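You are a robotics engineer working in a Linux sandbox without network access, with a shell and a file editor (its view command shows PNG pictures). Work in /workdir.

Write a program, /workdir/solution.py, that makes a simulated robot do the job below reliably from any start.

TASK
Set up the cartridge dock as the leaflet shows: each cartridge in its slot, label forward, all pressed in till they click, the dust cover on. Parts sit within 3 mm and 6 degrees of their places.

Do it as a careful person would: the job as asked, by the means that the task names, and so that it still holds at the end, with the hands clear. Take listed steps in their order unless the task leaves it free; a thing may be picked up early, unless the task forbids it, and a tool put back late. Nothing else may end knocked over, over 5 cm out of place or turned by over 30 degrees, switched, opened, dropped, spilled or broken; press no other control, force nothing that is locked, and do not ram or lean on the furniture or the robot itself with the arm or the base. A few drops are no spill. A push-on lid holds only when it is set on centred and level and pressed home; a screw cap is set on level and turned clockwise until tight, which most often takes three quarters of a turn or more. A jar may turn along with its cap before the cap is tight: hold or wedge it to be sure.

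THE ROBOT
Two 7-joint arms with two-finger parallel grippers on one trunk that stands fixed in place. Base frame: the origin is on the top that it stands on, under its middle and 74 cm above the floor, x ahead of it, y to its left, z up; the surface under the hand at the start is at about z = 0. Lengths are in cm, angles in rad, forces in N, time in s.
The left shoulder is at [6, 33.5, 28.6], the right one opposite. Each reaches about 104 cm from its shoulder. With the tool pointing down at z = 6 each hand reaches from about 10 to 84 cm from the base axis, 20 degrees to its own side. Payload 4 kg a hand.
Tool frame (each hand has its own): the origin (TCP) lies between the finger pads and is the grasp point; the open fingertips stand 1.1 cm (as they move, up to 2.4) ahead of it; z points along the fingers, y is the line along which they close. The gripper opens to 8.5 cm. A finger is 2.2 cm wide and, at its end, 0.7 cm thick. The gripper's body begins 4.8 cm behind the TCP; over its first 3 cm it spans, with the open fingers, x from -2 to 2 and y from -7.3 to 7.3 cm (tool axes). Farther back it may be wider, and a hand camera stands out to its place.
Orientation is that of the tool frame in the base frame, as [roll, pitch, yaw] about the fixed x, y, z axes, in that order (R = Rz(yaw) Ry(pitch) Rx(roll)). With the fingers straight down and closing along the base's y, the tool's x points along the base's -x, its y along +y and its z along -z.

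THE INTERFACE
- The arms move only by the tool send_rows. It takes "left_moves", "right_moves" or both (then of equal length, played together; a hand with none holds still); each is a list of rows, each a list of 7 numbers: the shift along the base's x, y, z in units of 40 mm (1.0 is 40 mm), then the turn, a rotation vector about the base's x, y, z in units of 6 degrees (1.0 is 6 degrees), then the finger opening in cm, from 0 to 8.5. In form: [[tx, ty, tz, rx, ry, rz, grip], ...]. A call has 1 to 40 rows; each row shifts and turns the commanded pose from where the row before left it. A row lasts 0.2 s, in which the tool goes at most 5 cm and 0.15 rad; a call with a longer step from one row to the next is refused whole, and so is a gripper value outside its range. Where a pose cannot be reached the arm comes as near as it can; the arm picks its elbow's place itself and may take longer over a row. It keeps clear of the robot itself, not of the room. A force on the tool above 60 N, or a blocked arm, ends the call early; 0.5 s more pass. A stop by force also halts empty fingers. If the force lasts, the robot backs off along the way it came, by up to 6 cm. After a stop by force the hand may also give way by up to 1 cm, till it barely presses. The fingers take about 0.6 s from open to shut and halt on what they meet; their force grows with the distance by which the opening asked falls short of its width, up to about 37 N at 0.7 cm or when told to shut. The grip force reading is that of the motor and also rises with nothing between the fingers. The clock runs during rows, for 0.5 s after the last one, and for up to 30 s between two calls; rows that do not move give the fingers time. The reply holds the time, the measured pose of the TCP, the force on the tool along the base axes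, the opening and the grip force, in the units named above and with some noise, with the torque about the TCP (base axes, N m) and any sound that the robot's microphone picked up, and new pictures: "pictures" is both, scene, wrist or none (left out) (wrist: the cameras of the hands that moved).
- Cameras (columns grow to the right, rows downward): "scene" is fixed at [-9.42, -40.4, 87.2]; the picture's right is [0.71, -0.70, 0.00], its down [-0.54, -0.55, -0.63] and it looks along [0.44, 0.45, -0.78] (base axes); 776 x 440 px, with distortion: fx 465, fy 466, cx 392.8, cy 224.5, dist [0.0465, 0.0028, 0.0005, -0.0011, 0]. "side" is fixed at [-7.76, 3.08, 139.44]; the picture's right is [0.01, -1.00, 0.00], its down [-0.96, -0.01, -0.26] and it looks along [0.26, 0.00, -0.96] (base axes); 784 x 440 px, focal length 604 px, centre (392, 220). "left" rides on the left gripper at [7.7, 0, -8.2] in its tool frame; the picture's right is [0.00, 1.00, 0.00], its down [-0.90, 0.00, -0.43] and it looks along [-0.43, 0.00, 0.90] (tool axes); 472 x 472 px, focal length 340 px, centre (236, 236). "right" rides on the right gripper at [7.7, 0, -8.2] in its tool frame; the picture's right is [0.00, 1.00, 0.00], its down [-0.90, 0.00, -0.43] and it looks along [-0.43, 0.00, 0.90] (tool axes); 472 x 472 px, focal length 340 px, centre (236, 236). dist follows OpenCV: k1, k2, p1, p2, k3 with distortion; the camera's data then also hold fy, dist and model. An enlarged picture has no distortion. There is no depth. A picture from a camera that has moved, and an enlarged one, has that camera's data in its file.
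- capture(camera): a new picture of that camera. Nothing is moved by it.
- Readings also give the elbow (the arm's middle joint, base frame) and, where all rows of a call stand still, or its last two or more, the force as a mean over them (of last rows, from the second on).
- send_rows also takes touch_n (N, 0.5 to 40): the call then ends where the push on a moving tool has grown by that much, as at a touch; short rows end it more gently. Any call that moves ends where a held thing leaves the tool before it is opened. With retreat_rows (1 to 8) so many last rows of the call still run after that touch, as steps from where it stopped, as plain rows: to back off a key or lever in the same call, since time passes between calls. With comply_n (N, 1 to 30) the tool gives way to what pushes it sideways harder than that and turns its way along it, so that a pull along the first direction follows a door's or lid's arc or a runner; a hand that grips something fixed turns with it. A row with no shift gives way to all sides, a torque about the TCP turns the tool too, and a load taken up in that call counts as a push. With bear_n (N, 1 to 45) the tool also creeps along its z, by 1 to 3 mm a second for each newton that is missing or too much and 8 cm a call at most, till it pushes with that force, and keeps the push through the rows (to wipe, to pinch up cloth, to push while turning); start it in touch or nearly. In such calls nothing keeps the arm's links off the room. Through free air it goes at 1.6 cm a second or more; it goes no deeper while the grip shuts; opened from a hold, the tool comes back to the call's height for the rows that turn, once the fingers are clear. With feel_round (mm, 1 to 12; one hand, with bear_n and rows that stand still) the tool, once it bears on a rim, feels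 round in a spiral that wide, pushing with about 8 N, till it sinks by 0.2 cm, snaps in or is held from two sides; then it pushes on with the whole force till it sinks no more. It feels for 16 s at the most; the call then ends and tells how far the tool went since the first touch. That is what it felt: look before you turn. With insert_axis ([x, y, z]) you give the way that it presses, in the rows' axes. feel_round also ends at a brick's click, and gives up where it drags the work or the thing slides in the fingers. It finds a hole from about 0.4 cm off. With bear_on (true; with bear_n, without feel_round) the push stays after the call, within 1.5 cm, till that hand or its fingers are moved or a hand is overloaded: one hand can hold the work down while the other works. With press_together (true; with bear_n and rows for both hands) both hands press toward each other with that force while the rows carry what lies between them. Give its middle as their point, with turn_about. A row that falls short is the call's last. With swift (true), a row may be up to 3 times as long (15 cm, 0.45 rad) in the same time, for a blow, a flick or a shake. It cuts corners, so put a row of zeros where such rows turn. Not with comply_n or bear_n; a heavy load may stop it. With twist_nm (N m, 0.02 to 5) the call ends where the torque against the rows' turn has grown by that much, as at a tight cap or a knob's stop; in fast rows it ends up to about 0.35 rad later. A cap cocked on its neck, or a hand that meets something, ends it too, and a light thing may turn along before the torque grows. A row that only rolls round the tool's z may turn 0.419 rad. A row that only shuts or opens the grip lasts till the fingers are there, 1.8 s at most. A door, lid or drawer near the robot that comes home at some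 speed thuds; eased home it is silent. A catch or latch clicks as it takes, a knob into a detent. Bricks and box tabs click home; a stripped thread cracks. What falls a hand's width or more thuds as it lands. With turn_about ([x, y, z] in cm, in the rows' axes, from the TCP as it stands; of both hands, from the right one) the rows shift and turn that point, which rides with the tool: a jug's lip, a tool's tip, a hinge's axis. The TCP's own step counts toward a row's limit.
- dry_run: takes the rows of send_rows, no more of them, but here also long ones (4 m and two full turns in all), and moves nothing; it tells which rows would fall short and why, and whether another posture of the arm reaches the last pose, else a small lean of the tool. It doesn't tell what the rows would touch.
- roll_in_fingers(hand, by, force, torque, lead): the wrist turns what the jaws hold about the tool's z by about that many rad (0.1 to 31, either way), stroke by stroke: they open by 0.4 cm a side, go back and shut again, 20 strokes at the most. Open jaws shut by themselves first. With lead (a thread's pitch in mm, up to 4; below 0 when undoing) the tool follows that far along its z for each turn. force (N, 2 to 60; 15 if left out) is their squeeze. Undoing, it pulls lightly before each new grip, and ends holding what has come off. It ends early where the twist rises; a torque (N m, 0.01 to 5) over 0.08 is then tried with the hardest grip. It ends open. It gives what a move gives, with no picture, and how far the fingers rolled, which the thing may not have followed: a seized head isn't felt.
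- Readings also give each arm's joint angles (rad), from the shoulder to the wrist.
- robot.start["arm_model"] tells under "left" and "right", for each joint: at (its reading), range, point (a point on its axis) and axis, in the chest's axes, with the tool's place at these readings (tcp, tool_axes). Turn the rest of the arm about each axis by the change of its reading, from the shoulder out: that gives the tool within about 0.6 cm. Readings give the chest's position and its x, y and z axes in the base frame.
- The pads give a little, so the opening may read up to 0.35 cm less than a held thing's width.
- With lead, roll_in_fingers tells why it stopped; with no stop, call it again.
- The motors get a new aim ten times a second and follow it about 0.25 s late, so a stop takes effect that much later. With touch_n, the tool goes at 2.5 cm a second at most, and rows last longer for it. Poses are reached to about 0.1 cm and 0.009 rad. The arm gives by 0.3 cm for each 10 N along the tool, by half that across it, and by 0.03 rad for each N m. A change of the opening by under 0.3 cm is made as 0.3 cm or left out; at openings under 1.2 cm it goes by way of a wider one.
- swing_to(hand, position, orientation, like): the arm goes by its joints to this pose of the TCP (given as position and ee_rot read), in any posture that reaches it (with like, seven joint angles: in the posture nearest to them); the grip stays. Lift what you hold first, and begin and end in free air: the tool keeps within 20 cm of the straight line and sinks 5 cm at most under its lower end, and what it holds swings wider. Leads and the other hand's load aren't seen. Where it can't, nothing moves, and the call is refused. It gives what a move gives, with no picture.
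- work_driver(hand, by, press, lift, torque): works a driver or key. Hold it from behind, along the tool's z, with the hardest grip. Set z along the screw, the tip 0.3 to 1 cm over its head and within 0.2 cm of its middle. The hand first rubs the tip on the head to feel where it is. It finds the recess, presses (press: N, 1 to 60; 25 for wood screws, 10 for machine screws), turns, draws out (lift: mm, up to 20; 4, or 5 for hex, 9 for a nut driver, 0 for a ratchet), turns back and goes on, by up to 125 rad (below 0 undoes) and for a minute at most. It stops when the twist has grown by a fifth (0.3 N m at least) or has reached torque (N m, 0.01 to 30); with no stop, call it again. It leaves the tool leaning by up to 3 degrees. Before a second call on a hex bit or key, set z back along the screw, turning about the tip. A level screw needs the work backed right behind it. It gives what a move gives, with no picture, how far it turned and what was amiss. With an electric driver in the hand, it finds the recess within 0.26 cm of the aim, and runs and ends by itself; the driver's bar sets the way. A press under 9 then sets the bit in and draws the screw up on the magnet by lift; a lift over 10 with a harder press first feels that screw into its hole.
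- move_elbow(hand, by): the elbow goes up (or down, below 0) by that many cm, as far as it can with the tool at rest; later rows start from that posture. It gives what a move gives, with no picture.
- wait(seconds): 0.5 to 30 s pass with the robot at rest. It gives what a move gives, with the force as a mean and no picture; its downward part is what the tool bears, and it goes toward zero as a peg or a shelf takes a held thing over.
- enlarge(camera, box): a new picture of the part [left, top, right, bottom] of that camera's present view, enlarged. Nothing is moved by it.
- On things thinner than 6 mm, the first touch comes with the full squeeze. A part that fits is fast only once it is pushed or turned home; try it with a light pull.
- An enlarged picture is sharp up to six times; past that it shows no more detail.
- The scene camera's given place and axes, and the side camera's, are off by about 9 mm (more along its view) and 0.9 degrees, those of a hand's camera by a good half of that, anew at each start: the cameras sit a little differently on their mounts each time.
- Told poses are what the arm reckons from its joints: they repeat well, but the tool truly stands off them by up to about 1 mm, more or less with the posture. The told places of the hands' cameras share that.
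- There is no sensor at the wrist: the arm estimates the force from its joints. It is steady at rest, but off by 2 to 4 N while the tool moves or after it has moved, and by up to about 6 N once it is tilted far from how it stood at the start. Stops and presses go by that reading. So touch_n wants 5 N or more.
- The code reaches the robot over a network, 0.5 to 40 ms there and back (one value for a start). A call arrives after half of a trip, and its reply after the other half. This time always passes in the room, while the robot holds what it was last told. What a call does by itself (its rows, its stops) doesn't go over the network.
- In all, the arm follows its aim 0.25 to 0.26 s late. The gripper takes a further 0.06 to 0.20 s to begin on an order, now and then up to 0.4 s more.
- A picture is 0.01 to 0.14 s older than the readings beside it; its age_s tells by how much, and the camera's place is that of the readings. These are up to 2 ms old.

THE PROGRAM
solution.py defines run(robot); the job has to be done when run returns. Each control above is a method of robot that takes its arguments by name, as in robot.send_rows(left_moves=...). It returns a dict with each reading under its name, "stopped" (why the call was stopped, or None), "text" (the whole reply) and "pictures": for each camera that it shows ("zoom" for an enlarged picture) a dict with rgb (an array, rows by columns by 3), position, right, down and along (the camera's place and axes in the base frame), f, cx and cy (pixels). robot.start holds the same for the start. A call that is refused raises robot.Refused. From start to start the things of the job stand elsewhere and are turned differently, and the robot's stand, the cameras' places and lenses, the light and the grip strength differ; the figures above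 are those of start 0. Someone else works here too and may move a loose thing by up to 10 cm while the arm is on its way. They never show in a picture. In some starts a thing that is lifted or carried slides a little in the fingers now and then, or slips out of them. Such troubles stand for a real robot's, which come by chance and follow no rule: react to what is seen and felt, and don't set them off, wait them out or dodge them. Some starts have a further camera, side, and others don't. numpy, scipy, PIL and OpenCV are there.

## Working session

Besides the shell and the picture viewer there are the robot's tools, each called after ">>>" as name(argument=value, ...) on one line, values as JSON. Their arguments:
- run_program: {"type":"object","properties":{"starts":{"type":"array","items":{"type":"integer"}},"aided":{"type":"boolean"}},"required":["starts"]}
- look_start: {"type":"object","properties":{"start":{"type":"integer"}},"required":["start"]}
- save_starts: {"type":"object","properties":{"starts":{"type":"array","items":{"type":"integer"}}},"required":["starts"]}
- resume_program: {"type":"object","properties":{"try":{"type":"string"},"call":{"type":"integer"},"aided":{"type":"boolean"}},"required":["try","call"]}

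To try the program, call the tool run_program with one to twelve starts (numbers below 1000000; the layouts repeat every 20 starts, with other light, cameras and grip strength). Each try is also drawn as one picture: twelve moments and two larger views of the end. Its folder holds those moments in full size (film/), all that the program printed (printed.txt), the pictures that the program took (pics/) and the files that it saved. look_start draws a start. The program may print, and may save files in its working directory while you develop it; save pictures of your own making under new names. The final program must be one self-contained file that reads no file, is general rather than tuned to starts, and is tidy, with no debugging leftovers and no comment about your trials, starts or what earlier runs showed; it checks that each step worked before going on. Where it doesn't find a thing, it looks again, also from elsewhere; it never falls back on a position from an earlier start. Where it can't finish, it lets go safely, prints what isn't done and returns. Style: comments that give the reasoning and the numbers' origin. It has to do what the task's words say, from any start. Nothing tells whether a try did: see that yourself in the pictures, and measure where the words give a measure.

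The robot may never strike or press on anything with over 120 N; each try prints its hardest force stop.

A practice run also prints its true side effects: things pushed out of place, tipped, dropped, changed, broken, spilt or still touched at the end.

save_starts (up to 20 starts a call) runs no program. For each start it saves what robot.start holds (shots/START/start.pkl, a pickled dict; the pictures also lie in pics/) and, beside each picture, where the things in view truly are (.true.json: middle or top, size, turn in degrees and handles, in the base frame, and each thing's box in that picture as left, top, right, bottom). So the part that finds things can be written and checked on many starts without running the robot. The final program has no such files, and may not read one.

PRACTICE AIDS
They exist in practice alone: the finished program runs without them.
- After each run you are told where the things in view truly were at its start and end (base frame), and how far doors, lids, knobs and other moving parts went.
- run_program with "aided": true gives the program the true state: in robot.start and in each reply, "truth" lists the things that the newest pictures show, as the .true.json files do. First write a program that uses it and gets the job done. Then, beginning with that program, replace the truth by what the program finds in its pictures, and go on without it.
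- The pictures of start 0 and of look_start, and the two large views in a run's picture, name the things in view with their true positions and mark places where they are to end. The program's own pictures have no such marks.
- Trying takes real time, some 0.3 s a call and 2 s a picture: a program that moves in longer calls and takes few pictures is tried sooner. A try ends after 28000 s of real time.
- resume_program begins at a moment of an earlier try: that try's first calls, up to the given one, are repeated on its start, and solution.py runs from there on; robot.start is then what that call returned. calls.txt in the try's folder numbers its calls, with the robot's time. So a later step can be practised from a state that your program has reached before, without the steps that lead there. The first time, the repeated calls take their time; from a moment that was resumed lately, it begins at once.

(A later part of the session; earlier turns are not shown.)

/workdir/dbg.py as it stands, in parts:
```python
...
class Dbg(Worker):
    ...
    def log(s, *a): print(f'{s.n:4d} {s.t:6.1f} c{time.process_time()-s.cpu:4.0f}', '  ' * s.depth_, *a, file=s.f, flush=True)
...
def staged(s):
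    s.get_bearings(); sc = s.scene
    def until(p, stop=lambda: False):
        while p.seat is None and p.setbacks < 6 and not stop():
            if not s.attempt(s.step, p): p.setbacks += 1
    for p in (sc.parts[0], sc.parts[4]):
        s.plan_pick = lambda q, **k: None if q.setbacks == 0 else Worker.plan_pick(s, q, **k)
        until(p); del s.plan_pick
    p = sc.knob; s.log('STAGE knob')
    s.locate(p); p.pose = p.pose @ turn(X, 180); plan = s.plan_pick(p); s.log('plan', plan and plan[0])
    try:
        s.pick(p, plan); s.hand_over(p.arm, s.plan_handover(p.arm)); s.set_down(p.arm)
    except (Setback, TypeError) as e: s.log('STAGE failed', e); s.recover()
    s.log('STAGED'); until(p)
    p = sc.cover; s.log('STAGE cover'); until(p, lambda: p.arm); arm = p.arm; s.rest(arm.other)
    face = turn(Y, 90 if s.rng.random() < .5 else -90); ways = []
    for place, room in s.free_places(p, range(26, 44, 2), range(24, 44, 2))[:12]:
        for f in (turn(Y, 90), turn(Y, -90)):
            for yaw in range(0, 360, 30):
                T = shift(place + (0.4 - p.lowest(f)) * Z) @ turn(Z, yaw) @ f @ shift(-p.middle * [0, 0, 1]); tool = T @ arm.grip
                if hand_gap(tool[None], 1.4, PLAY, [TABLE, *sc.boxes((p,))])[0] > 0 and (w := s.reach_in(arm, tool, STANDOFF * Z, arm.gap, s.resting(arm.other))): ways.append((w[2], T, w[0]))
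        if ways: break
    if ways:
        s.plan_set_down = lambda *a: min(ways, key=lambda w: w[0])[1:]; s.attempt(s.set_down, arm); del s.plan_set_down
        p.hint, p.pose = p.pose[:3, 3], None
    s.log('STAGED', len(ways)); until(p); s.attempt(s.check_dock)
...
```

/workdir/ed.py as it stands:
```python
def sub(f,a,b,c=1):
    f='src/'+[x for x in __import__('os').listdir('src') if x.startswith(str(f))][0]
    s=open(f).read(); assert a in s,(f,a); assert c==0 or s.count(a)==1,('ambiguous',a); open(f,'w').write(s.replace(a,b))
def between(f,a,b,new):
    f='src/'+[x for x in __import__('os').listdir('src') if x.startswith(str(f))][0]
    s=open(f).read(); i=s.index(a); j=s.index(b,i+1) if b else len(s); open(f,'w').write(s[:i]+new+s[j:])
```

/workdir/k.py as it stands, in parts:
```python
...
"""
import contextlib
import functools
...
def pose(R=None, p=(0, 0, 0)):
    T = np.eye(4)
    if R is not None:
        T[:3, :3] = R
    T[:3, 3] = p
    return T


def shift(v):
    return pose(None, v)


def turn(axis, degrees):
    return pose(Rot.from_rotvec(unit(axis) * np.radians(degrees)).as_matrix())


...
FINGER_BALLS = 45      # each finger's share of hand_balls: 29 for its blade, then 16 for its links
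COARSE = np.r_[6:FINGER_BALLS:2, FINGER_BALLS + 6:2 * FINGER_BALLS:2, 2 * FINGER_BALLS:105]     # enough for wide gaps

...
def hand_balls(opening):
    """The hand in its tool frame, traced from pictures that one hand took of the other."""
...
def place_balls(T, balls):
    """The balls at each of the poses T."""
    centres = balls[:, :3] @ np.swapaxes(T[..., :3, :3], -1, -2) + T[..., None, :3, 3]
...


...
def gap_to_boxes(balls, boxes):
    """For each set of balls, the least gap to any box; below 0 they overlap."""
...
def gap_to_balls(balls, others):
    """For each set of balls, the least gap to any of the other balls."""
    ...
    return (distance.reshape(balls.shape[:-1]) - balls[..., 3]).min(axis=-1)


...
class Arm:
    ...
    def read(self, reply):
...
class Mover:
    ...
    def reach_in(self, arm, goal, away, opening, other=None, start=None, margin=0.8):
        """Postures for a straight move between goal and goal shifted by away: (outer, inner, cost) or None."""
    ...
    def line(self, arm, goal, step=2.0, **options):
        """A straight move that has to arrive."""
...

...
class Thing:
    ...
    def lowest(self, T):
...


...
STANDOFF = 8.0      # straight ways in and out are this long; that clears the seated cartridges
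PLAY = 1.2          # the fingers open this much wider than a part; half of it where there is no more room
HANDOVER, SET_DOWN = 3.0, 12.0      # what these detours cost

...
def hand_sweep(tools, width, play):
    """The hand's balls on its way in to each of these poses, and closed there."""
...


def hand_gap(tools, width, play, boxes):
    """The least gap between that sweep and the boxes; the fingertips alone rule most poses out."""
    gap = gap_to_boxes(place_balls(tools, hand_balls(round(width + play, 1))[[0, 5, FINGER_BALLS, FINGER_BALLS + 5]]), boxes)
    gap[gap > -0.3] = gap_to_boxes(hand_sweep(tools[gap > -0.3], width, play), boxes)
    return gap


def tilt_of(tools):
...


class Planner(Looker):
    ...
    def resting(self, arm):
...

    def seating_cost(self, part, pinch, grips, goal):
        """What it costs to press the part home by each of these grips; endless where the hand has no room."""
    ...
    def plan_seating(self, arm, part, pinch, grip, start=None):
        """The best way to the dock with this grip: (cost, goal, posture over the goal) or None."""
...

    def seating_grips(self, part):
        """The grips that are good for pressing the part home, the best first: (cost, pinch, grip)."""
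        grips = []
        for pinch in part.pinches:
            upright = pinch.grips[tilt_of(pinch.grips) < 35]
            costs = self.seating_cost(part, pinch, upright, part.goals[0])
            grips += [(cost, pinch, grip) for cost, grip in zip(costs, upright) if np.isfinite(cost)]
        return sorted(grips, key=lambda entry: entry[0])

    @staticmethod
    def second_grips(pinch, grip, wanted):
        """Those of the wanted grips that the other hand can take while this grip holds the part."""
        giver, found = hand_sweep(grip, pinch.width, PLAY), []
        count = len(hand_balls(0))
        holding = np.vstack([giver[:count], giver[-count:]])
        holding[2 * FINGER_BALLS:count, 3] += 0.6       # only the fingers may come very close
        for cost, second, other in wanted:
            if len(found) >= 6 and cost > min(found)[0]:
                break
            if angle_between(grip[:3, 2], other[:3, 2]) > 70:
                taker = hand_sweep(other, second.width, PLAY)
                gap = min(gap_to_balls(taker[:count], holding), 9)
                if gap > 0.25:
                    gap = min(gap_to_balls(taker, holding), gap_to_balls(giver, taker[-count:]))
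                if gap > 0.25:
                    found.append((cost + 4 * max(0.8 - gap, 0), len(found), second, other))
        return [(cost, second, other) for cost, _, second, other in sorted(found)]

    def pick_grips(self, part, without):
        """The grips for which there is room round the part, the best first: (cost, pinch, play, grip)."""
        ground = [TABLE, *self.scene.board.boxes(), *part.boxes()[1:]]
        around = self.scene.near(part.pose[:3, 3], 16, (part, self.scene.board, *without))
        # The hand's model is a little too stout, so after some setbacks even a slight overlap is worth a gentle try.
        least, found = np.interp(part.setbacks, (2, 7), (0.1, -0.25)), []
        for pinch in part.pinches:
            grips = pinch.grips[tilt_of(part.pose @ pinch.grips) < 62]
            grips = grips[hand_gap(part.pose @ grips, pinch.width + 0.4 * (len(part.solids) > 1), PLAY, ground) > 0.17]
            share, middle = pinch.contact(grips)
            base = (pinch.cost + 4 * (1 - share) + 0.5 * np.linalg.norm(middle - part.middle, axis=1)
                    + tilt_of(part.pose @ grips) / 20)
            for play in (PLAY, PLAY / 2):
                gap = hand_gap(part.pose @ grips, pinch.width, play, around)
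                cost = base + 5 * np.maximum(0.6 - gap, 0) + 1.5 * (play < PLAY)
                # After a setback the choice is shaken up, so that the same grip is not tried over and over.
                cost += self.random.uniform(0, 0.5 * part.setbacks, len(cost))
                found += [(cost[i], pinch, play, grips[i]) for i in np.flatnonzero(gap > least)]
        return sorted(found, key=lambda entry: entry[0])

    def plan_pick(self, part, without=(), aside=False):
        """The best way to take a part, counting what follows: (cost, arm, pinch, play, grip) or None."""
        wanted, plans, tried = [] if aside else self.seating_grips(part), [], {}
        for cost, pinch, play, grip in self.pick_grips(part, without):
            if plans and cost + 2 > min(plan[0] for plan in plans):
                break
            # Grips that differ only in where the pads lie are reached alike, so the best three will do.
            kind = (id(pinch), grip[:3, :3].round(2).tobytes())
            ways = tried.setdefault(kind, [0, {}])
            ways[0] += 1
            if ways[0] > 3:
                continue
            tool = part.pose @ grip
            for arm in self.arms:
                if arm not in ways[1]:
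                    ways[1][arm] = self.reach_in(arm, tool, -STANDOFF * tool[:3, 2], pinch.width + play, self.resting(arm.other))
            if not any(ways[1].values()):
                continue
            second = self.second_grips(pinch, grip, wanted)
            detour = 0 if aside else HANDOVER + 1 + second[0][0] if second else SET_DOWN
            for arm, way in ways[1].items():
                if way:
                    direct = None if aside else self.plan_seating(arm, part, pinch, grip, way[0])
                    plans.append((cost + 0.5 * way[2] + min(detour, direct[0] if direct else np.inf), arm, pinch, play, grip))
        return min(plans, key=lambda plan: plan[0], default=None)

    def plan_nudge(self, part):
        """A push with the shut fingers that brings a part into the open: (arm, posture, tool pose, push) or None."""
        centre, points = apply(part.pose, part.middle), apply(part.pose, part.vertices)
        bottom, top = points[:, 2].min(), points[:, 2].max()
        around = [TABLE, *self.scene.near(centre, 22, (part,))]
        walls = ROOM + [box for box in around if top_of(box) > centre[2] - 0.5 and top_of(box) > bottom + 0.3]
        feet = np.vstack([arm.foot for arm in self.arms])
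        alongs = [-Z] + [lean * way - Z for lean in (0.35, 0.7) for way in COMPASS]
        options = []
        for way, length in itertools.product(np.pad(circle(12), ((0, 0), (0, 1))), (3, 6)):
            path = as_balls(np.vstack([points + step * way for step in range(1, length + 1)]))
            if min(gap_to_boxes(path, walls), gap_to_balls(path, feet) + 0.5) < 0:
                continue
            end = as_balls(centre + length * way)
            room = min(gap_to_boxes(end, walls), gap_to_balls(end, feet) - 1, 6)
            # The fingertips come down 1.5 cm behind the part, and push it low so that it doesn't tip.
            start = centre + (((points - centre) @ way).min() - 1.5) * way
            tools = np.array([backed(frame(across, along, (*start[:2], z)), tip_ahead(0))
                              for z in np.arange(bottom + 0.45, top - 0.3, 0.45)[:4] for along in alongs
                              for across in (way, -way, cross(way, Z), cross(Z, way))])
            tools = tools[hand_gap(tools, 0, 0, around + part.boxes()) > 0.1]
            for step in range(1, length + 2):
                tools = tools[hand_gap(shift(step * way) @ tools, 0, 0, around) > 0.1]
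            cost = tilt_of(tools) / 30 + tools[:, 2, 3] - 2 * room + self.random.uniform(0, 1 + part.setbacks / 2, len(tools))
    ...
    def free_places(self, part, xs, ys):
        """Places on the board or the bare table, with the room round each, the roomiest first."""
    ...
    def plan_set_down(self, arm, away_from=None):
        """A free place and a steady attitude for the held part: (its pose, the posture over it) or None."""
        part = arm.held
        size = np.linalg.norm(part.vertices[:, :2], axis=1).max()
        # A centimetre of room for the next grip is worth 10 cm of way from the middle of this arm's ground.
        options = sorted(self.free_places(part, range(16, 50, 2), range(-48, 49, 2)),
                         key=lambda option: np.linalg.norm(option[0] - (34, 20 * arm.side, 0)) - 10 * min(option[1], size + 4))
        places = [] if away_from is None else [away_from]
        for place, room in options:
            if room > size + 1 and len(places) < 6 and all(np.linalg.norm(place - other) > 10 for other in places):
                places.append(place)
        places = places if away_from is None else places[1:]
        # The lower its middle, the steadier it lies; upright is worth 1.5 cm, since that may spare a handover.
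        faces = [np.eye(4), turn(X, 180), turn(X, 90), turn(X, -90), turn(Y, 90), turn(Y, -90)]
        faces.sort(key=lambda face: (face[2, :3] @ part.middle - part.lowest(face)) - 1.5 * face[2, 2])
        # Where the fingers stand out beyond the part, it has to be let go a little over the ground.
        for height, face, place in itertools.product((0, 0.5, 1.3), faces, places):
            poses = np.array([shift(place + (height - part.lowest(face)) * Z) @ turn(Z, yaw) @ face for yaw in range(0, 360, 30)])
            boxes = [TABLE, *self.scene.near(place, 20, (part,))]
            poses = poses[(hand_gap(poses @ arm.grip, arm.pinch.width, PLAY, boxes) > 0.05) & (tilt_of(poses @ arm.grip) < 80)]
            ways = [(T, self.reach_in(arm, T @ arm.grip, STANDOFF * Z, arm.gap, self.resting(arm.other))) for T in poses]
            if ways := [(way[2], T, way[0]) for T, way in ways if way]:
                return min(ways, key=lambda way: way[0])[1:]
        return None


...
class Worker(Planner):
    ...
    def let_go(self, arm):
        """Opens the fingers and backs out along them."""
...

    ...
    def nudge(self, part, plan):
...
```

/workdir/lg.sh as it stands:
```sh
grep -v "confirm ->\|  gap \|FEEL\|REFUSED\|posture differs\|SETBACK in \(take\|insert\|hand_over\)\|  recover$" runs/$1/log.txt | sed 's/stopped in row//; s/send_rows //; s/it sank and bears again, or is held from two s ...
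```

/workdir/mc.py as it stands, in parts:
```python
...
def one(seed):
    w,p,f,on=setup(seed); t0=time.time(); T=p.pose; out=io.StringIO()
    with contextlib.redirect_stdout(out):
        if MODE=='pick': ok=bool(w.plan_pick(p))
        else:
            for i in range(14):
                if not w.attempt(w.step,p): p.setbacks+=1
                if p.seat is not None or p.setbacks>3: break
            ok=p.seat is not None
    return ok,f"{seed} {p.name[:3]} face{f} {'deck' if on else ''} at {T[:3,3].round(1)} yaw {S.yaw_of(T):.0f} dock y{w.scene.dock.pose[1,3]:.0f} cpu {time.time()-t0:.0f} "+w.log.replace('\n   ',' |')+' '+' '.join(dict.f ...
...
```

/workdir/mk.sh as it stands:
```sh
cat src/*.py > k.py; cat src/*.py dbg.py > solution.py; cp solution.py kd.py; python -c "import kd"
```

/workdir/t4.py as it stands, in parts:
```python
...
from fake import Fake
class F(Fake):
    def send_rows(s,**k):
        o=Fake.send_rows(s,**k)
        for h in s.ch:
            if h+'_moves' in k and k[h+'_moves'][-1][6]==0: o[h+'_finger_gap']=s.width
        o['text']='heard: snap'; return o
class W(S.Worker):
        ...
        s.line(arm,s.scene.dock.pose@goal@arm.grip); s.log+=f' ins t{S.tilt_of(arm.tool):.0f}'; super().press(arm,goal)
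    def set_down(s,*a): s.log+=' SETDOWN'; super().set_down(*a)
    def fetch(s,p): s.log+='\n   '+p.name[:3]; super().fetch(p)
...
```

```bash
cd /workdir && for r in 70 72; do sh lg.sh 021_start$r 140 | grep -v "measure_grip\|let_go\|touch\|locate [a-z ]*$\|press "; done; for r in 73 76; do sh lg.sh 021_start$r 140 | grep "STAGE\|Setback\|nudge\|locate ->\|set_down"; done; cat tmp/mcfull.txt
```

```text
   0    0.0 c   0  get_bearings
   0    0.0 c   0    survey
  48   75.0 c  16  dock err [0.03, -0.01] yaw -0.0/-90.0 [[0.03, 0.03, 0.0], [-0.03, -0.03, 0.0]] 6 unfound [] leaflet True
  61  115.7 c  19  locate -> true [14.0, -4.6, 1.2] t88 err [0.07, -0.0, 0.05] t-1.7 y0.3
  61  115.7 c  19  nudge purple
Setback: there was no room for the fingers round the purple.
  89  170.8 c  25  locate -> true [13.4, -4.5, 0.8] t90 err [0.01, 0.02, -0.01] t-1.4 y-0.1
  89  170.8 c  25  take right purple w4.2 play1.2 tilt2 area0.26
 101  189.8 c  25  hand_over right
 105  197.0 c  25    take left purple w1.6 play1.2 tilt45 area1.00
 119  217.8 c  26  insert left
 150  269.9 c  28  locate -> true [15.2, 33.7, 1.4] t84 err [0.04, -0.05, -0.01] t-2.5 y0.0
 150  269.9 c  28  nudge blue
Setback: there was no room for the fingers round the blue.
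 180  332.0 c  31  locate -> true [12.6, 36.1, 0.8] t90 err [0.07, -0.0, -0.0] t-3.1 y0.4
 180  332.0 c  32  nudge blue
Setback: there was no room for the fingers round the blue.
 207  390.2 c  35  locate -> true [13.2, 42.7, 0.8] t90 err [-0.0, -0.08, -0.02] t-0.3 y-0.0
 207  390.2 c  35  take left blue w4.2 play1.2 tilt60 area0.28
 219  408.3 c  36  hand_over left
 226  420.4 c  36    take right blue w1.6 play1.2 tilt75 area1.00
 241  445.8 c  36  insert right
 264  482.4 c  37      !! sank heard: snap [-1.0, 0.0, 1.0] 1.6 proud 0.09
 266  485.3 c  37  STAGE knob
 278  508.3 c  38  locate -> true [14.1, -28.6, 0.9] t0 err [0.0, 0.04, -0.02] t1.3 y0.0
 278  508.3 c  51  plan 12.118051299197376
 278  508.3 c  51  take right knob w2.7 play1.2 tilt46 area0.43
 291  540.3 c  53  hand_over right
 295  550.4 c  53    take left knob w2.7 play1.2 tilt71 area0.30
 311  574.7 c  53  set_down left
 322  591.0 c  54  STAGED
 333  603.6 c  54  locate -> at [34.1, 46.0, 0.9]
 333  603.6 c  87  take left knob w2.7 play1.2 tilt0 area0.62
 345  648.7 c  90  hand_over left
 352  662.0 c  90    take right knob w2.7 play1.2 tilt90 area0.62
 365  683.6 c  90  insert right
 376  706.6 c  90      !! sank heard: snap [1.0, 1.0, -1.0] 2.72 proud -0.08
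 378  709.7 c  90  STAGE cover
 378  709.7 c  90  check_dock
 400  742.9 c  92  locate -> true [41.0, 30.5, 4.3] t0 err [0.02, -0.02, 0.03] t0.3 y-0.0
 400  742.9 c  92  take left dust cover w1.4 play1.2 tilt0 area0.65
 412  759.6 c  92  STAGED 0
 412  759.6 c  92  insert left
 431  789.6 c  93      !! sank [-2.0, -0.0, 2.0] 1.4 proud 0.08
 434  794.4 c  93  check_dock
 444  808.6 c  93  finish
   0    0.0 c   0  get_bearings
   0    0.0 c   0    survey
  50   81.0 c  18  dock err [0.02, 0.05] yaw -0.1/-90.0 [[-0.06, -0.02, 0.0], [0.06, 0.02, 0.0]] 6 unfound [] leaflet True
  61  114.0 c  21  locate -> true [23.0, 26.1, 1.7] t90 err [-0.02, 0.07, 0.04] t-2.0 y0.4
  61  114.0 c  22  nudge purple
Setback: there was no room for the fingers round the purple.
  91  174.8 c  25  locate -> true [20.2, 31.5, 1.7] t90 err [0.06, 0.05, 0.04] t-1.8 y0.0
  92  181.1 c  26  take right purple w4.2 play1.2 tilt2 area0.79
 105  203.8 c  26  hand_over right
 112  212.4 c  26    take left purple w1.6 play1.2 tilt52 area1.00
 126  237.3 c  27  insert left
 156  290.5 c  29  locate -> true [12.7, 23.9, 0.8] t90 err [-0.0, 0.06, 0.05] t0.2 y0.1
 156  290.5 c  29  nudge blue
Setback: there was no room for the fingers round the blue.
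 186  353.4 c  33  locate -> true [8.7, 18.3, 0.8] t90 err [-0.02, 0.08, 0.06] t-0.1 y-0.6
 188  362.6 c  33  take right blue w4.2 play1.2 tilt1 area0.79
 201  380.4 c  34  hand_over right
 207  389.5 c  34    take left blue w1.6 play1.2 tilt52 area1.00
 221  410.5 c  34  insert left
 241  444.3 c  35  STAGE knob
 251  460.1 c  36  locate -> true [19.8, -24.6, 1.8] t0 err [0.05, 0.05, 0.03] t0.4 y0.0
 251  460.1 c  70  plan 9.922453586806174
 252  493.0 c  70  take left knob w2.7 play1.2 tilt0 area0.62
 266  511.7 c  73  hand_over left
 271  524.5 c  73    take right knob w2.7 play1.2 tilt90 area0.62
 285  546.9 c  74  set_down right
 293  562.0 c  74  STAGED
 304  577.9 c  75  locate -> true [37.9, -17.8, 1.8] t180 err [0.08, 0.02, -0.05] t-0.5 y0.0
 304  577.9 c 114  take right knob w2.7 play1.2 tilt1 area0.62
 316  624.3 c 118  hand_over right
 321  639.7 c 118    take left knob w2.7 play1.2 tilt90 area0.62
 333  659.8 c 118  insert left
 346  681.4 c 118  STAGE cover
 346  681.4 c 118  check_dock
 365  704.5 c 120  locate -> true [39.4, 31.9, 4.3] t0 err [0.01, 0.06, 0.02] t0.6 y-0.4
 365  704.5 c 120  take left dust cover w1.4 play1.2 tilt1 area0.65
 377  723.0 c 120  STAGED 0
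 377  723.0 c 120  insert left
Setback: the dust cover slipped out of the left hand.
 397  751.6 c 122  locate -> true [39.4, 30.1, 4.3] t0 err [0.01, 0.05, 0.0] t0.4 y-0.5
 397  751.6 c 123  take left dust cover w1.4 play1.2 tilt0 area0.65
 409  769.0 c 123  insert left
 429  798.7 c 124  check_dock
 439  811.0 c 124  finish
  60  111.6 c  20  locate -> true [13.8, -1.9, 1.1] t76 err [-0.02, 0.0, -0.0] t-0.6 y0.1
  60  111.6 c  21  nudge purple
Setback: there was no room for the fingers round the purple.
  87  174.8 c  26  locate -> true [10.4, 2.9, 0.8] t90 err [0.05, 0.12, -0.03] t-1.2 y-0.4
 134  252.0 c  28  set_down left
 153  278.3 c  30  locate -> true [34.1, 42.1, 2.8] t0 err [0.04, 0.06, 0.01] t0.8 y0.4
 196  346.4 c  33  locate -> true [19.4, 0.2, 1.7] t90 err [0.01, 0.05, -0.05] t-2.0 y-0.0
 196  346.4 c  34  nudge blue
Setback: there was no room for the fingers round the blue.
 224  404.0 c  38  locate -> true [14.1, -0.1, 0.8] t90 err [0.04, 0.03, 0.01] t-0.0 y-0.3
 276  497.9 c  39  STAGE knob
 288  519.0 c  41  locate -> true [22.9, -33.5, 0.9] t0 err [-0.03, 0.09, -0.0] t0.8 y0.0
 320  601.6 c  71  set_down right
 328  616.2 c  71  STAGED
 338  631.9 c  72  locate -> true [38.0, -20.1, 1.8] t180 err [0.08, 0.06, -0.01] t-0.9 y0.0
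 356  655.7 c  74  locate -> true [27.6, -6.4, 1.7] t90 err [-0.01, 0.09, -0.1] t-0.5 y-0.3
 397  752.2 c 118  STAGE cover
 416  775.3 c 120  locate -> true [41.0, 25.5, 4.3] t0 err [-0.07, 0.05, 0.02] t2.5 y-0.0
 428  790.6 c 120  STAGED 0
  67  132.8 c  21  locate -> true [14.0, 16.5, 1.3] t85 err [-0.02, 0.03, 0.04] t-1.1 y-0.1
  67  132.8 c  21  nudge purple
Setback: there was no room for the fingers round the purple.
 101  202.6 c  28  locate -> true [12.9, 15.9, 0.8] t90 err [-0.02, -0.06, 0.03] t-1.1 y0.4
 165  309.1 c  33  locate -> true [15.3, 22.0, 1.5] t97 err [-0.02, -0.07, 0.01] t2.1 y0.6
 165  309.1 c  34  nudge blue
Setback: there was no room for the fingers round the blue.
 195  370.6 c  37  locate -> true [18.3, 23.7, 1.7] t90 err [-0.03, -0.01, 0.07] t1.6 y-0.4
 249  457.4 c  39  STAGE knob
 259  475.7 c  40  locate -> true [21.6, -31.9, 1.8] t0 err [-0.02, -0.08, -0.0] t0.1 y0.0
 292  559.8 c  67  set_down right
 300  574.9 c  68  STAGED
 310  586.3 c  68  locate -> true [38.1, -20.0, 1.8] t180 err [-0.07, -0.12, -0.04] t-0.2 y0.0
 353  685.8 c 107  STAGE cover
 377  726.5 c 109  locate -> true [41.4, 23.3, 4.3] t0 err [-0.04, -0.15, -0.01] t0.4 y-0.5
 389  741.9 c 109  STAGED 0
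ok   301 gre face1  at [31.8 29.4  3. ] yaw 176 dock y3 cpu 6  |gre r:w4.2 t0 a0.8 SETDOWN |gre r:w4.2 t0 a0.8 l:w1.6 t90 a1.0 ins t0 
FAIL 308 lin face4  at [22.1  3.1  1.4] yaw 27 dock y3 cpu 11  |lin r:w1.8 t0 a0.6 SETDOWN |lin r:w1.8 t0 a0.6 SETDOWN |lin r:w1.8 t0 a0.6 SETDOWN |lin r:w1.8 t0 a0.6 SETDOWN |lin r:w1.8 t0 a0.6 SETDOWN |lin r:w1.8 t0 a0.6 SETDOWN |lin r:w1.8 t0 a0.6 SETDOWN 
FAIL 315 lin face5  at [16.6 -6.8  1.4] yaw -60 dock y3 cpu 10  |lin l:w1.8 t0 a0.6 SETDOWN |lin l:w1.8 t0 a0.6 SETDOWN |lin l:w1.8 t0 a0.6 SETDOWN |lin l:w1.8 t0 a0.6 SETDOWN |lin l:w1.8 t0 a0.6 SETDOWN |lin l:w1.8 t0 a0.6 SETDOWN |lin l:w1.8 t0 a0.6 SETDOWN 
FAIL 329 lin face4  at [48.4 -9.2  1.4] yaw -104 dock y8 cpu 11  |lin r:w4.6 t0 a1.0 SETDOWN |lin r:w4.6 t0 a1.0 SETDOWN |lin r:w4.6 t0 a1.0 SETDOWN |lin r:w4.6 t0 a1.0 SETDOWN |lin r:w4.6 t0 a1.0 SETDOWN |lin r:w4.6 t0 a1.0 SETDOWN |lin r:w4.6 t0 a1.0 SETDOWN 
FAIL 342 lin face4  at [ 47.3 -15.9   1.4] yaw -62 dock y8 cpu 10  |lin r:w1.8 t0 a0.6 SETDOWN |lin r:w1.8 t0 a0.6 SETDOWN |lin r:w1.8 t0 a0.6 SETDOWN |lin r:w1.8 t0 a0.6 SETDOWN |lin r:w1.8 t0 a0.6 SETDOWN |lin r:w1.8 t0 a0.6 SETDOWN |lin r:w1.8 t0 a0.6 SETDOWN 
FAIL 347 lin face4  at [25.3  6.7  1.4] yaw -56 dock y8 cpu 11  |lin l:w1.8 t0 a0.6 SETDOWN |lin l:w1.8 t0 a0.6 SETDOWN |lin l:w1.8 t0 a0.6 SETDOWN |lin l:w1.8 t0 a0.6 SETDOWN |lin l:w1.8 t0 a0.6 SETDOWN |lin l:w1.8 t0 a0.6 SETDOWN |lin l:w1.8 t0 a0.6 SETDOWN 
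FAIL 358 lin face4  at [46.1 14.2  1.4] yaw 110 dock y8 cpu 13  |lin r:w1.8 t0 a0.6 SETDOWN |lin r:w1.8 t0 a0.6 SETDOWN |lin r:w1.8 t0 a0.6 SETDOWN |lin r:w1.8 t0 a0.6 SETDOWN |lin r:w1.8 t0 a0.6 SETDOWN |lin r:w1.8 t0 a0.6 SETDOWN |lin r:w1.8 t0 a0.6 SETDOWN 
FAIL 359 blu face4  at [11.1 30.4  0.8] yaw 57 dock y8 cpu 7  |blu |blu |blu |blu Setback: there was no room for the fingers round the blue cartridge.
FAIL 362 lin face4  at [26.1  8.1  1.4] yaw -127 dock y8 cpu 11  |lin r:w1.8 t0 a0.6 SETDOWN |lin r:w1.8 t0 a0.6 SETDOWN |lin r:w1.8 t0 a0.6 SETDOWN |lin r:w1.8 t0 a0.6 SETDOWN |lin r:w1.8 t0 a0.6 SETDOWN |lin r:w1.8 t0 a0.6 SETDOWN |lin r:w1.8 t0 a0.6 SETDOWN 
FAIL 367 lin face5  at [22.6  7.9  1.4] yaw -162 dock y8 cpu 10  |lin r:w1.8 t0 a0.6 SETDOWN |lin r:w1.8 t0 a0.6 SETDOWN |lin r:w1.8 t0 a0.6 SETDOWN |lin r:w1.8 t0 a0.6 SETDOWN |lin r:w1.8 t0 a0.6 SETDOWN |lin r:w1.8 t0 a0.6 SETDOWN |lin r:w1.8 t0 a0.6 SETDOWN 
FAIL 369 lin face4  at [36.2 31.1  1.4] yaw 25 dock y8 cpu 1  |lin l:w1.4 t1 a0.7 SETDOWN SETDOWN SETDOWN SETDOWN Setback: there is no place to set the dust cover down.
FAIL 378 lin face5  at [ 35.6 -12.1   1.4] yaw -73 dock y8 cpu 10  |lin r:w1.8 t0 a0.6 SETDOWN |lin r:w1.8 t0 a0.6 SETDOWN |lin r:w1.8 t0 a0.6 SETDOWN |lin r:w1.8 t0 a0.6 SETDOWN |lin r:w1.8 t0 a0.6 SETDOWN |lin r:w1.8 t0 a0.6 SETDOWN |lin r:w1.8 t0 a0.6 SETDOWN 
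FAIL 381 lin face5  at [19.8  7.5  1.4] yaw 112 dock y3 cpu 12  |lin l:w1.8 t0 a0.4 SETDOWN |lin l:w1.8 t0 a0.6 SETDOWN |lin l:w1.8 t0 a0.6 SETDOWN |lin l:w1.8 t0 a0.6 SETDOWN |lin l:w1.8 t0 a0.6 SETDOWN |lin l:w1.8 t0 a0.6 SETDOWN |lin l:w1.8 t0 a0.6 SETDOWN 
FAIL 393 lin face4  at [21.5  0.   1.4] yaw 143 dock y3 cpu 9  |lin r:w4.6 t0 a1.0 SETDOWN |lin r:w1.8 t0 a0.6 SETDOWN |lin r:w1.8 t0 a0.6 SETDOWN |lin r:w1.8 t0 a0.6 SETDOWN |lin r:w1.8 t0 a0.6 SETDOWN |lin r:w1.8 t0 a0.6 SETDOWN |lin r:w1.8 t0 a0.6 SETDOWN 
87 100
```

```bash
cd /workdir && export OMP_NUM_THREADS=1 OPENBLAS_NUM_THREADS=1; cat > tmp/e6.py <<'EOF'
from ed import *
between(80,"    def seating_grips(self, part):","    def pick_grips(",'''    def seating_grips(self, part):
        """The grips that are good for pressing the part home, the best first: (cost, pinch, grip, the fingertips)."""
        grips = []
        for pinch in part.pinches:
            upright = pinch.grips[tilt_of(pinch.grips) < 35]
            costs = self.seating_cost(part, pinch, upright, part.goals[0])
            tips = place_balls(upright, hand_balls(round(pinch.width + PLAY, 1))[FINGERTIPS])
            grips += [(costs[i], pinch, upright[i], tips[i]) for i in np.flatnonzero(np.isfinite(costs))]
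        return sorted(grips, key=lambda entry: entry[0])

    @staticmethod
    def second_grips(pinch, grip, wanted):
        """Those of the wanted grips that the other hand can take while this grip holds the part: (cost, pinch, grip)."""
        wanted = [entry for entry in wanted if grip[:3, 2] @ entry[2][:3, 2] < 0.34]       # 70 degrees apart or more
        if not wanted:
            return []
        giver, count, found = hand_sweep(grip, pinch.width, PLAY), len(hand_balls(0)), []
        holding = np.vstack([giver[:count], giver[-count:]])
        holding[2 * FINGER_BALLS:count, 3] += 0.6       # only the fingers may come very close
        free = gap_to_balls(np.array([entry[3] for entry in wanted]), holding) > 0.25
        for cost, second, other, _ in itertools.compress(wanted, free):
            if len(found) >= 6 and cost > min(found)[0]:
                break
            taker = hand_sweep(other, second.width, PLAY)
            gap = gap_to_balls(taker[:count], holding)
            if gap > 0.25:
                gap = min(gap_to_balls(taker, holding), gap_to_balls(giver, taker[-count:]))
            if gap > 0.25:
                found.append((cost + 4 * max(0.8 - gap, 0), len(found), second, other))
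        return [(cost, second, other) for cost, _, second, other in sorted(found)]

''')
sub(80,"[[0, 5, FINGER_BALLS, FINGER_BALLS + 5]]","[FINGERTIPS]")
sub(30,"COARSE = ","FINGERTIPS = np.r_[0:6, FINGER_BALLS:FINGER_BALLS + 6]\nCOARSE = ")
between(80,"        wanted, plans, tried = [] if aside","    def plan_nudge(",'''        wanted, plans, reached, tried = [] if aside else self.seating_grips(part), [], {}, collections.Counter()
        for cost, pinch, play, grip in self.pick_grips(part, without):
            if plans and cost + 2 > min(plan[0] for plan in plans):
                break
            # Grips that are turned alike are reached alike; of those that differ only in depth, the best two will do.
            kind, across = (pinch, grip[:3, :3].round(2).tobytes()), round(grip[:3, 3] @ grip[:3, 0], 1)
            tried[kind, across] += 1
            if tried[kind, across] > 2:
                continue
            if kind not in reached:
                tool = part.pose @ grip
                reached[kind] = [(arm, way) for arm in self.arms if (way := self.reach_in(
                    arm, tool, -STANDOFF * tool[:3, 2], pinch.width + play, self.resting(arm.other)))]
            second = reached[kind] and self.second_grips(pinch, grip, wanted)
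            detour = 0 if aside else HANDOVER + 1 + second[0][0] if second else SET_DOWN
            for arm, way in reached[kind]:
                direct = None if aside else self.plan_seating(arm, part, pinch, grip, way[0])
                plans.append((cost + 0.5 * way[2] + min(detour, direct[0] if direct else np.inf), arm, pinch, play, grip))
        return min(plans, key=lambda plan: plan[0], default=None)

''')
sub(0,"import contextlib","import collections\nimport contextlib")
sub(80,"HANDOVER, SET_DOWN = 3.0, 12.0 ","HANDOVER, SET_DOWN = 3.0, 15.0 ")
sub(80,'''            room = min(gap_to_boxes(end, walls), gap_to_balls(end, feet) - 1, 6)
''','''            # Room counts up to 6 cm; beyond that, the middle of the table is best.
            room = min(gap_to_boxes(end, walls), gap_to_balls(end, feet) - 3, 6) - 0.1 * np.linalg.norm(end[0, :2] - (30, 0))
''')
sub(80,'''            if room > size + 1 and len(places) < 6''','''            if room > min(size + 1, 6) and len(places) < 6''')
sub(80,'''            poses = poses[(hand_gap(poses @ arm.grip, arm.pinch.width, PLAY, boxes) > 0.05) & (tilt_of(poses @ arm.grip) < 80)]
''','''            free = np.minimum(hand_gap(poses @ arm.grip, arm.pinch.width, PLAY, boxes),
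                              gap_to_boxes(place_balls(shift(0.7 * Z) @ poses, part.balls), boxes))
            poses = poses[(free > 0.05) & (tilt_of(poses @ arm.grip) < 80)]
''')
EOF
PYTHONPATH=. python tmp/e6.py; sh mk.sh; time timeout 550 python mc.py full 308,315,329,342,347,358,362,367,369,378,381,393,301,104,0,2,3,7
```

```text
multiprocessing.pool.RemoteTraceback: 
"""
Traceback (most recent call last):
  File "/workdir/mc.py", line 24, in one
    if not w.attempt(w.step,p): p.setbacks+=1
           ~~~~~~~~~^^^^^^^^^^
  File "/workdir/k.py", line 1997, in attempt
    action(*arguments)
    ~~~~~~^^^^^^^^^^^^
  File "/workdir/k.py", line 1978, in step
    return self.fetch(part)
           ~~~~~~~~~~^^^^^^
  File "/workdir/t4.py", line 26, in fetch
    def fetch(s,p): s.log+='\n   '+p.name[:3]; super().fetch(p)
                                               ~~~~~~~~~~~~~^^^
  File "/workdir/k.py", line 1879, in fetch
    self.nudge(part, plan)
    ~~~~~~~~~~^^^^^^^^^^^^
  File "/workdir/k.py", line 1846, in nudge
    self.fingers(arm, 0)
    ~~~~~~~~~~~~^^^^^^^^
  File "/workdir/k.py", line 540, in fingers
    self.rows(arm, opening=opening, still=2)
    ~~~~~~~~~^^^^^^^^^^^^^^^^^^^^^^^^^^^^^^^
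  File "/workdir/k.py", line 524, in rows
    return self.call("send_rows", **{f"{arm.name}_moves": moves}, **options)
           ~~~~~~~~~^^^^^^^^^^^^^^^^^^^^^^^^^^^^^^^^^^^^^^^^^^^^^^^^^^^^^^^^
  File "/workdir/k.py", line 338, in call
    reply = getattr(self.robot, control)(**arguments)
  File "/workdir/t4.py", line 8, in send_rows
    if h+'_moves' in k and k[h+'_moves'][-1][6]==0: o[h+'_finger_gap']=s.width
                                                                       ^^^^^^^
AttributeError: 'F' object has no attribute 'width'
"""

The above exception was the direct cause of the following exception:

Traceback (most recent call last):
  File "/workdir/mc.py", line 30, in <module>
    with mp.Pool(int(__import__("os").environ.get("NP",2))) as P: R=P.map(one,seeds,1)
                                                                    ~~~~~^^^^^^^^^^^^^
AttributeError: 'F' object has no attribute 'width'

real	0m54.007s
user	1m27.457s
sys	0m0.374s
```

```bash
cd /workdir && export OMP_NUM_THREADS=1 OPENBLAS_NUM_THREADS=1; python - <<'EOF'
s=open('t4.py').read()
s=s.replace("class F(Fake):\n","class F(Fake):\n    width=0\n").replace("    def set_down(s,*a):","    def nudge(s,p,n):\n        T=p.pose; s.robot.width=0; super().nudge(p,n); p.pose=S.shift(n[3]*(1-1/np.linalg.norm(n[3])))@T; s.log+=' NUDGE'\n    def set_down(s,*a):")
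open('t4.py','w').write(s)
s=open('mc.py').read().replace("p.setbacks>3","p.setbacks>8"); open('mc.py','w').write(s)
EOF
time timeout 550 python mc.py full 308,315,329,342,347,358,362,367,369,378,381,393,301,104,0,2,3,7
```

```text
ok   308 lin face4  at [22.1  3.1  1.4] yaw 27 dock y3 cpu 3  |lin r:w1.8 t0 a0.3 l:w0.9 t45 a0.4 ins t0 
ok   315 lin face5  at [16.6 -6.8  1.4] yaw -60 dock y3 cpu 3  |lin l:w1.8 t0 a0.3 r:w0.9 t52 a0.4 ins t0 
ok   329 lin face4  at [48.4 -9.2  1.4] yaw -104 dock y8 cpu 2  |lin l:w1.8 t0 a0.3 narrow r:w0.9 t45 a0.4 ins t0 
ok   342 lin face4  at [ 47.3 -15.9   1.4] yaw -62 dock y8 cpu 3  |lin r:w1.8 t0 a0.3 l:w0.9 t45 a0.4 ins t0 
ok   347 lin face4  at [25.3  6.7  1.4] yaw -56 dock y8 cpu 3  |lin l:w1.8 t0 a0.3 r:w0.9 t52 a0.4 ins t0 
ok   358 lin face4  at [46.1 14.2  1.4] yaw 110 dock y8 cpu 3  |lin r:w1.8 t0 a0.3 l:w0.9 t52 a0.4 ins t0 
ok   362 lin face4  at [26.1  8.1  1.4] yaw -127 dock y8 cpu 2  |lin r:w1.8 t0 a0.3 l:w0.9 t45 a0.4 ins t0 
ok   367 lin face5  at [22.6  7.9  1.4] yaw -162 dock y8 cpu 3  |lin r:w1.8 t0 a0.3 l:w0.9 t52 a0.4 ins t0 
ok   369 lin face4  at [36.2 31.1  1.4] yaw 25 dock y8 cpu 1  |lin l:w1.4 t1 a0.7 SETDOWN SETDOWN |lin l:w1.8 t0 a0.3 r:w0.9 t52 a0.4 ins t0 Setback: there is no place to set the dust cover down.
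ok   378 lin face5  at [ 35.6 -12.1   1.4] yaw -73 dock y8 cpu 3  |lin r:w1.8 t0 a0.3 l:w0.9 t45 a0.4 ins t0 
ok   381 lin face5  at [19.8  7.5  1.4] yaw 112 dock y3 cpu 3  |lin r:w4.6 t0 a0.4 l:w0.9 t45 a0.3 ins t15 
ok   393 lin face4  at [21.5  0.   1.4] yaw 143 dock y3 cpu 3  |lin r:w4.6 t0 a1.0 SETDOWN |lin r:w1.8 t0 a0.3 l:w0.9 t45 a0.4 ins t0 
ok   301 gre face1  at [31.8 29.4  3. ] yaw 176 dock y3 cpu 8  |gre r:w4.2 t0 a0.8 SETDOWN |gre r:w4.2 t0 a0.8 l:w1.6 t90 a1.0 ins t0 
ok   104 lin face5 deck at [35.9 -2.   4.8] yaw -89 dock y-2 cpu 6  |lin NUDGE |lin NUDGE |lin |lin |lin |lin |lin |lin l:w4.6 t0 a0.8 SETDOWN |lin l:w1.8 t0 a0.3 r:w0.9 t45 a0.4 ins t0 Setback: there was no room for the fingers round the link stick.
ok   0 kno face0 deck at [36.7  1.6  5.2] yaw -31 dock y8 cpu 4  |kno r:w2.7 t0 a0.5 ins t0 
ok   2 kno face0 deck at [38.   1.4  5.2] yaw -158 dock y8 cpu 3  |kno l:w2.7 t0 a0.4 ins t0 
ok   3 kno face0  at [ 18.2 -31.7   0.9] yaw 156 dock y8 cpu 30  |kno l:w2.7 t0 a0.6 ins t0 
ok   7 kno face4  at [ 13.1 -27.9   1.4] yaw -46 dock y8 cpu 8  |kno r:w1.8 t45 a0.6 l:w2.7 t45 a0.5 ins t0 
18 18
real	0m58.412s
user	1m33.598s
sys	0m0.351s
```

```bash
cd /workdir && export OMP_NUM_THREADS=1 OPENBLAS_NUM_THREADS=1; python - <<'EOF'
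s=open('dbg.py').read()
a=s.index("    for p in (sc.parts[0], sc.parts[4]):"); b=s.index("    p = sc.cover; s.log('STAGE cover')")
s=s[:a]+'''    p = sc.parts[6]; until(p, lambda: p.arm); arm = p.arm
    place = s.free_places(p, range(22, 28, 2), range(-20, 21, 2))[0][0]
    s.line(arm, shift((place + 6 * Z - p.pose[:3, 3]) * [1, 1, 0]) @ arm.tool @ turn(X, 25)); s.line(arm, shift(-4 * Z) @ arm.tool); s.let_go(arm)
    p.hint, p.pose = place, None; s.log('STAGED'); until(p)
'''+s[b:]
s=s.replace("(0.4 - p.lowest(f))","(2.2 - p.lowest(f))")
open('dbg.py','w').write(s)
EOF
sh mk.sh; (NP=1 nohup nice python mc.py full 400 520 > tmp/mcfull.txt 2>&1 &)
```

```text
(no output)
```

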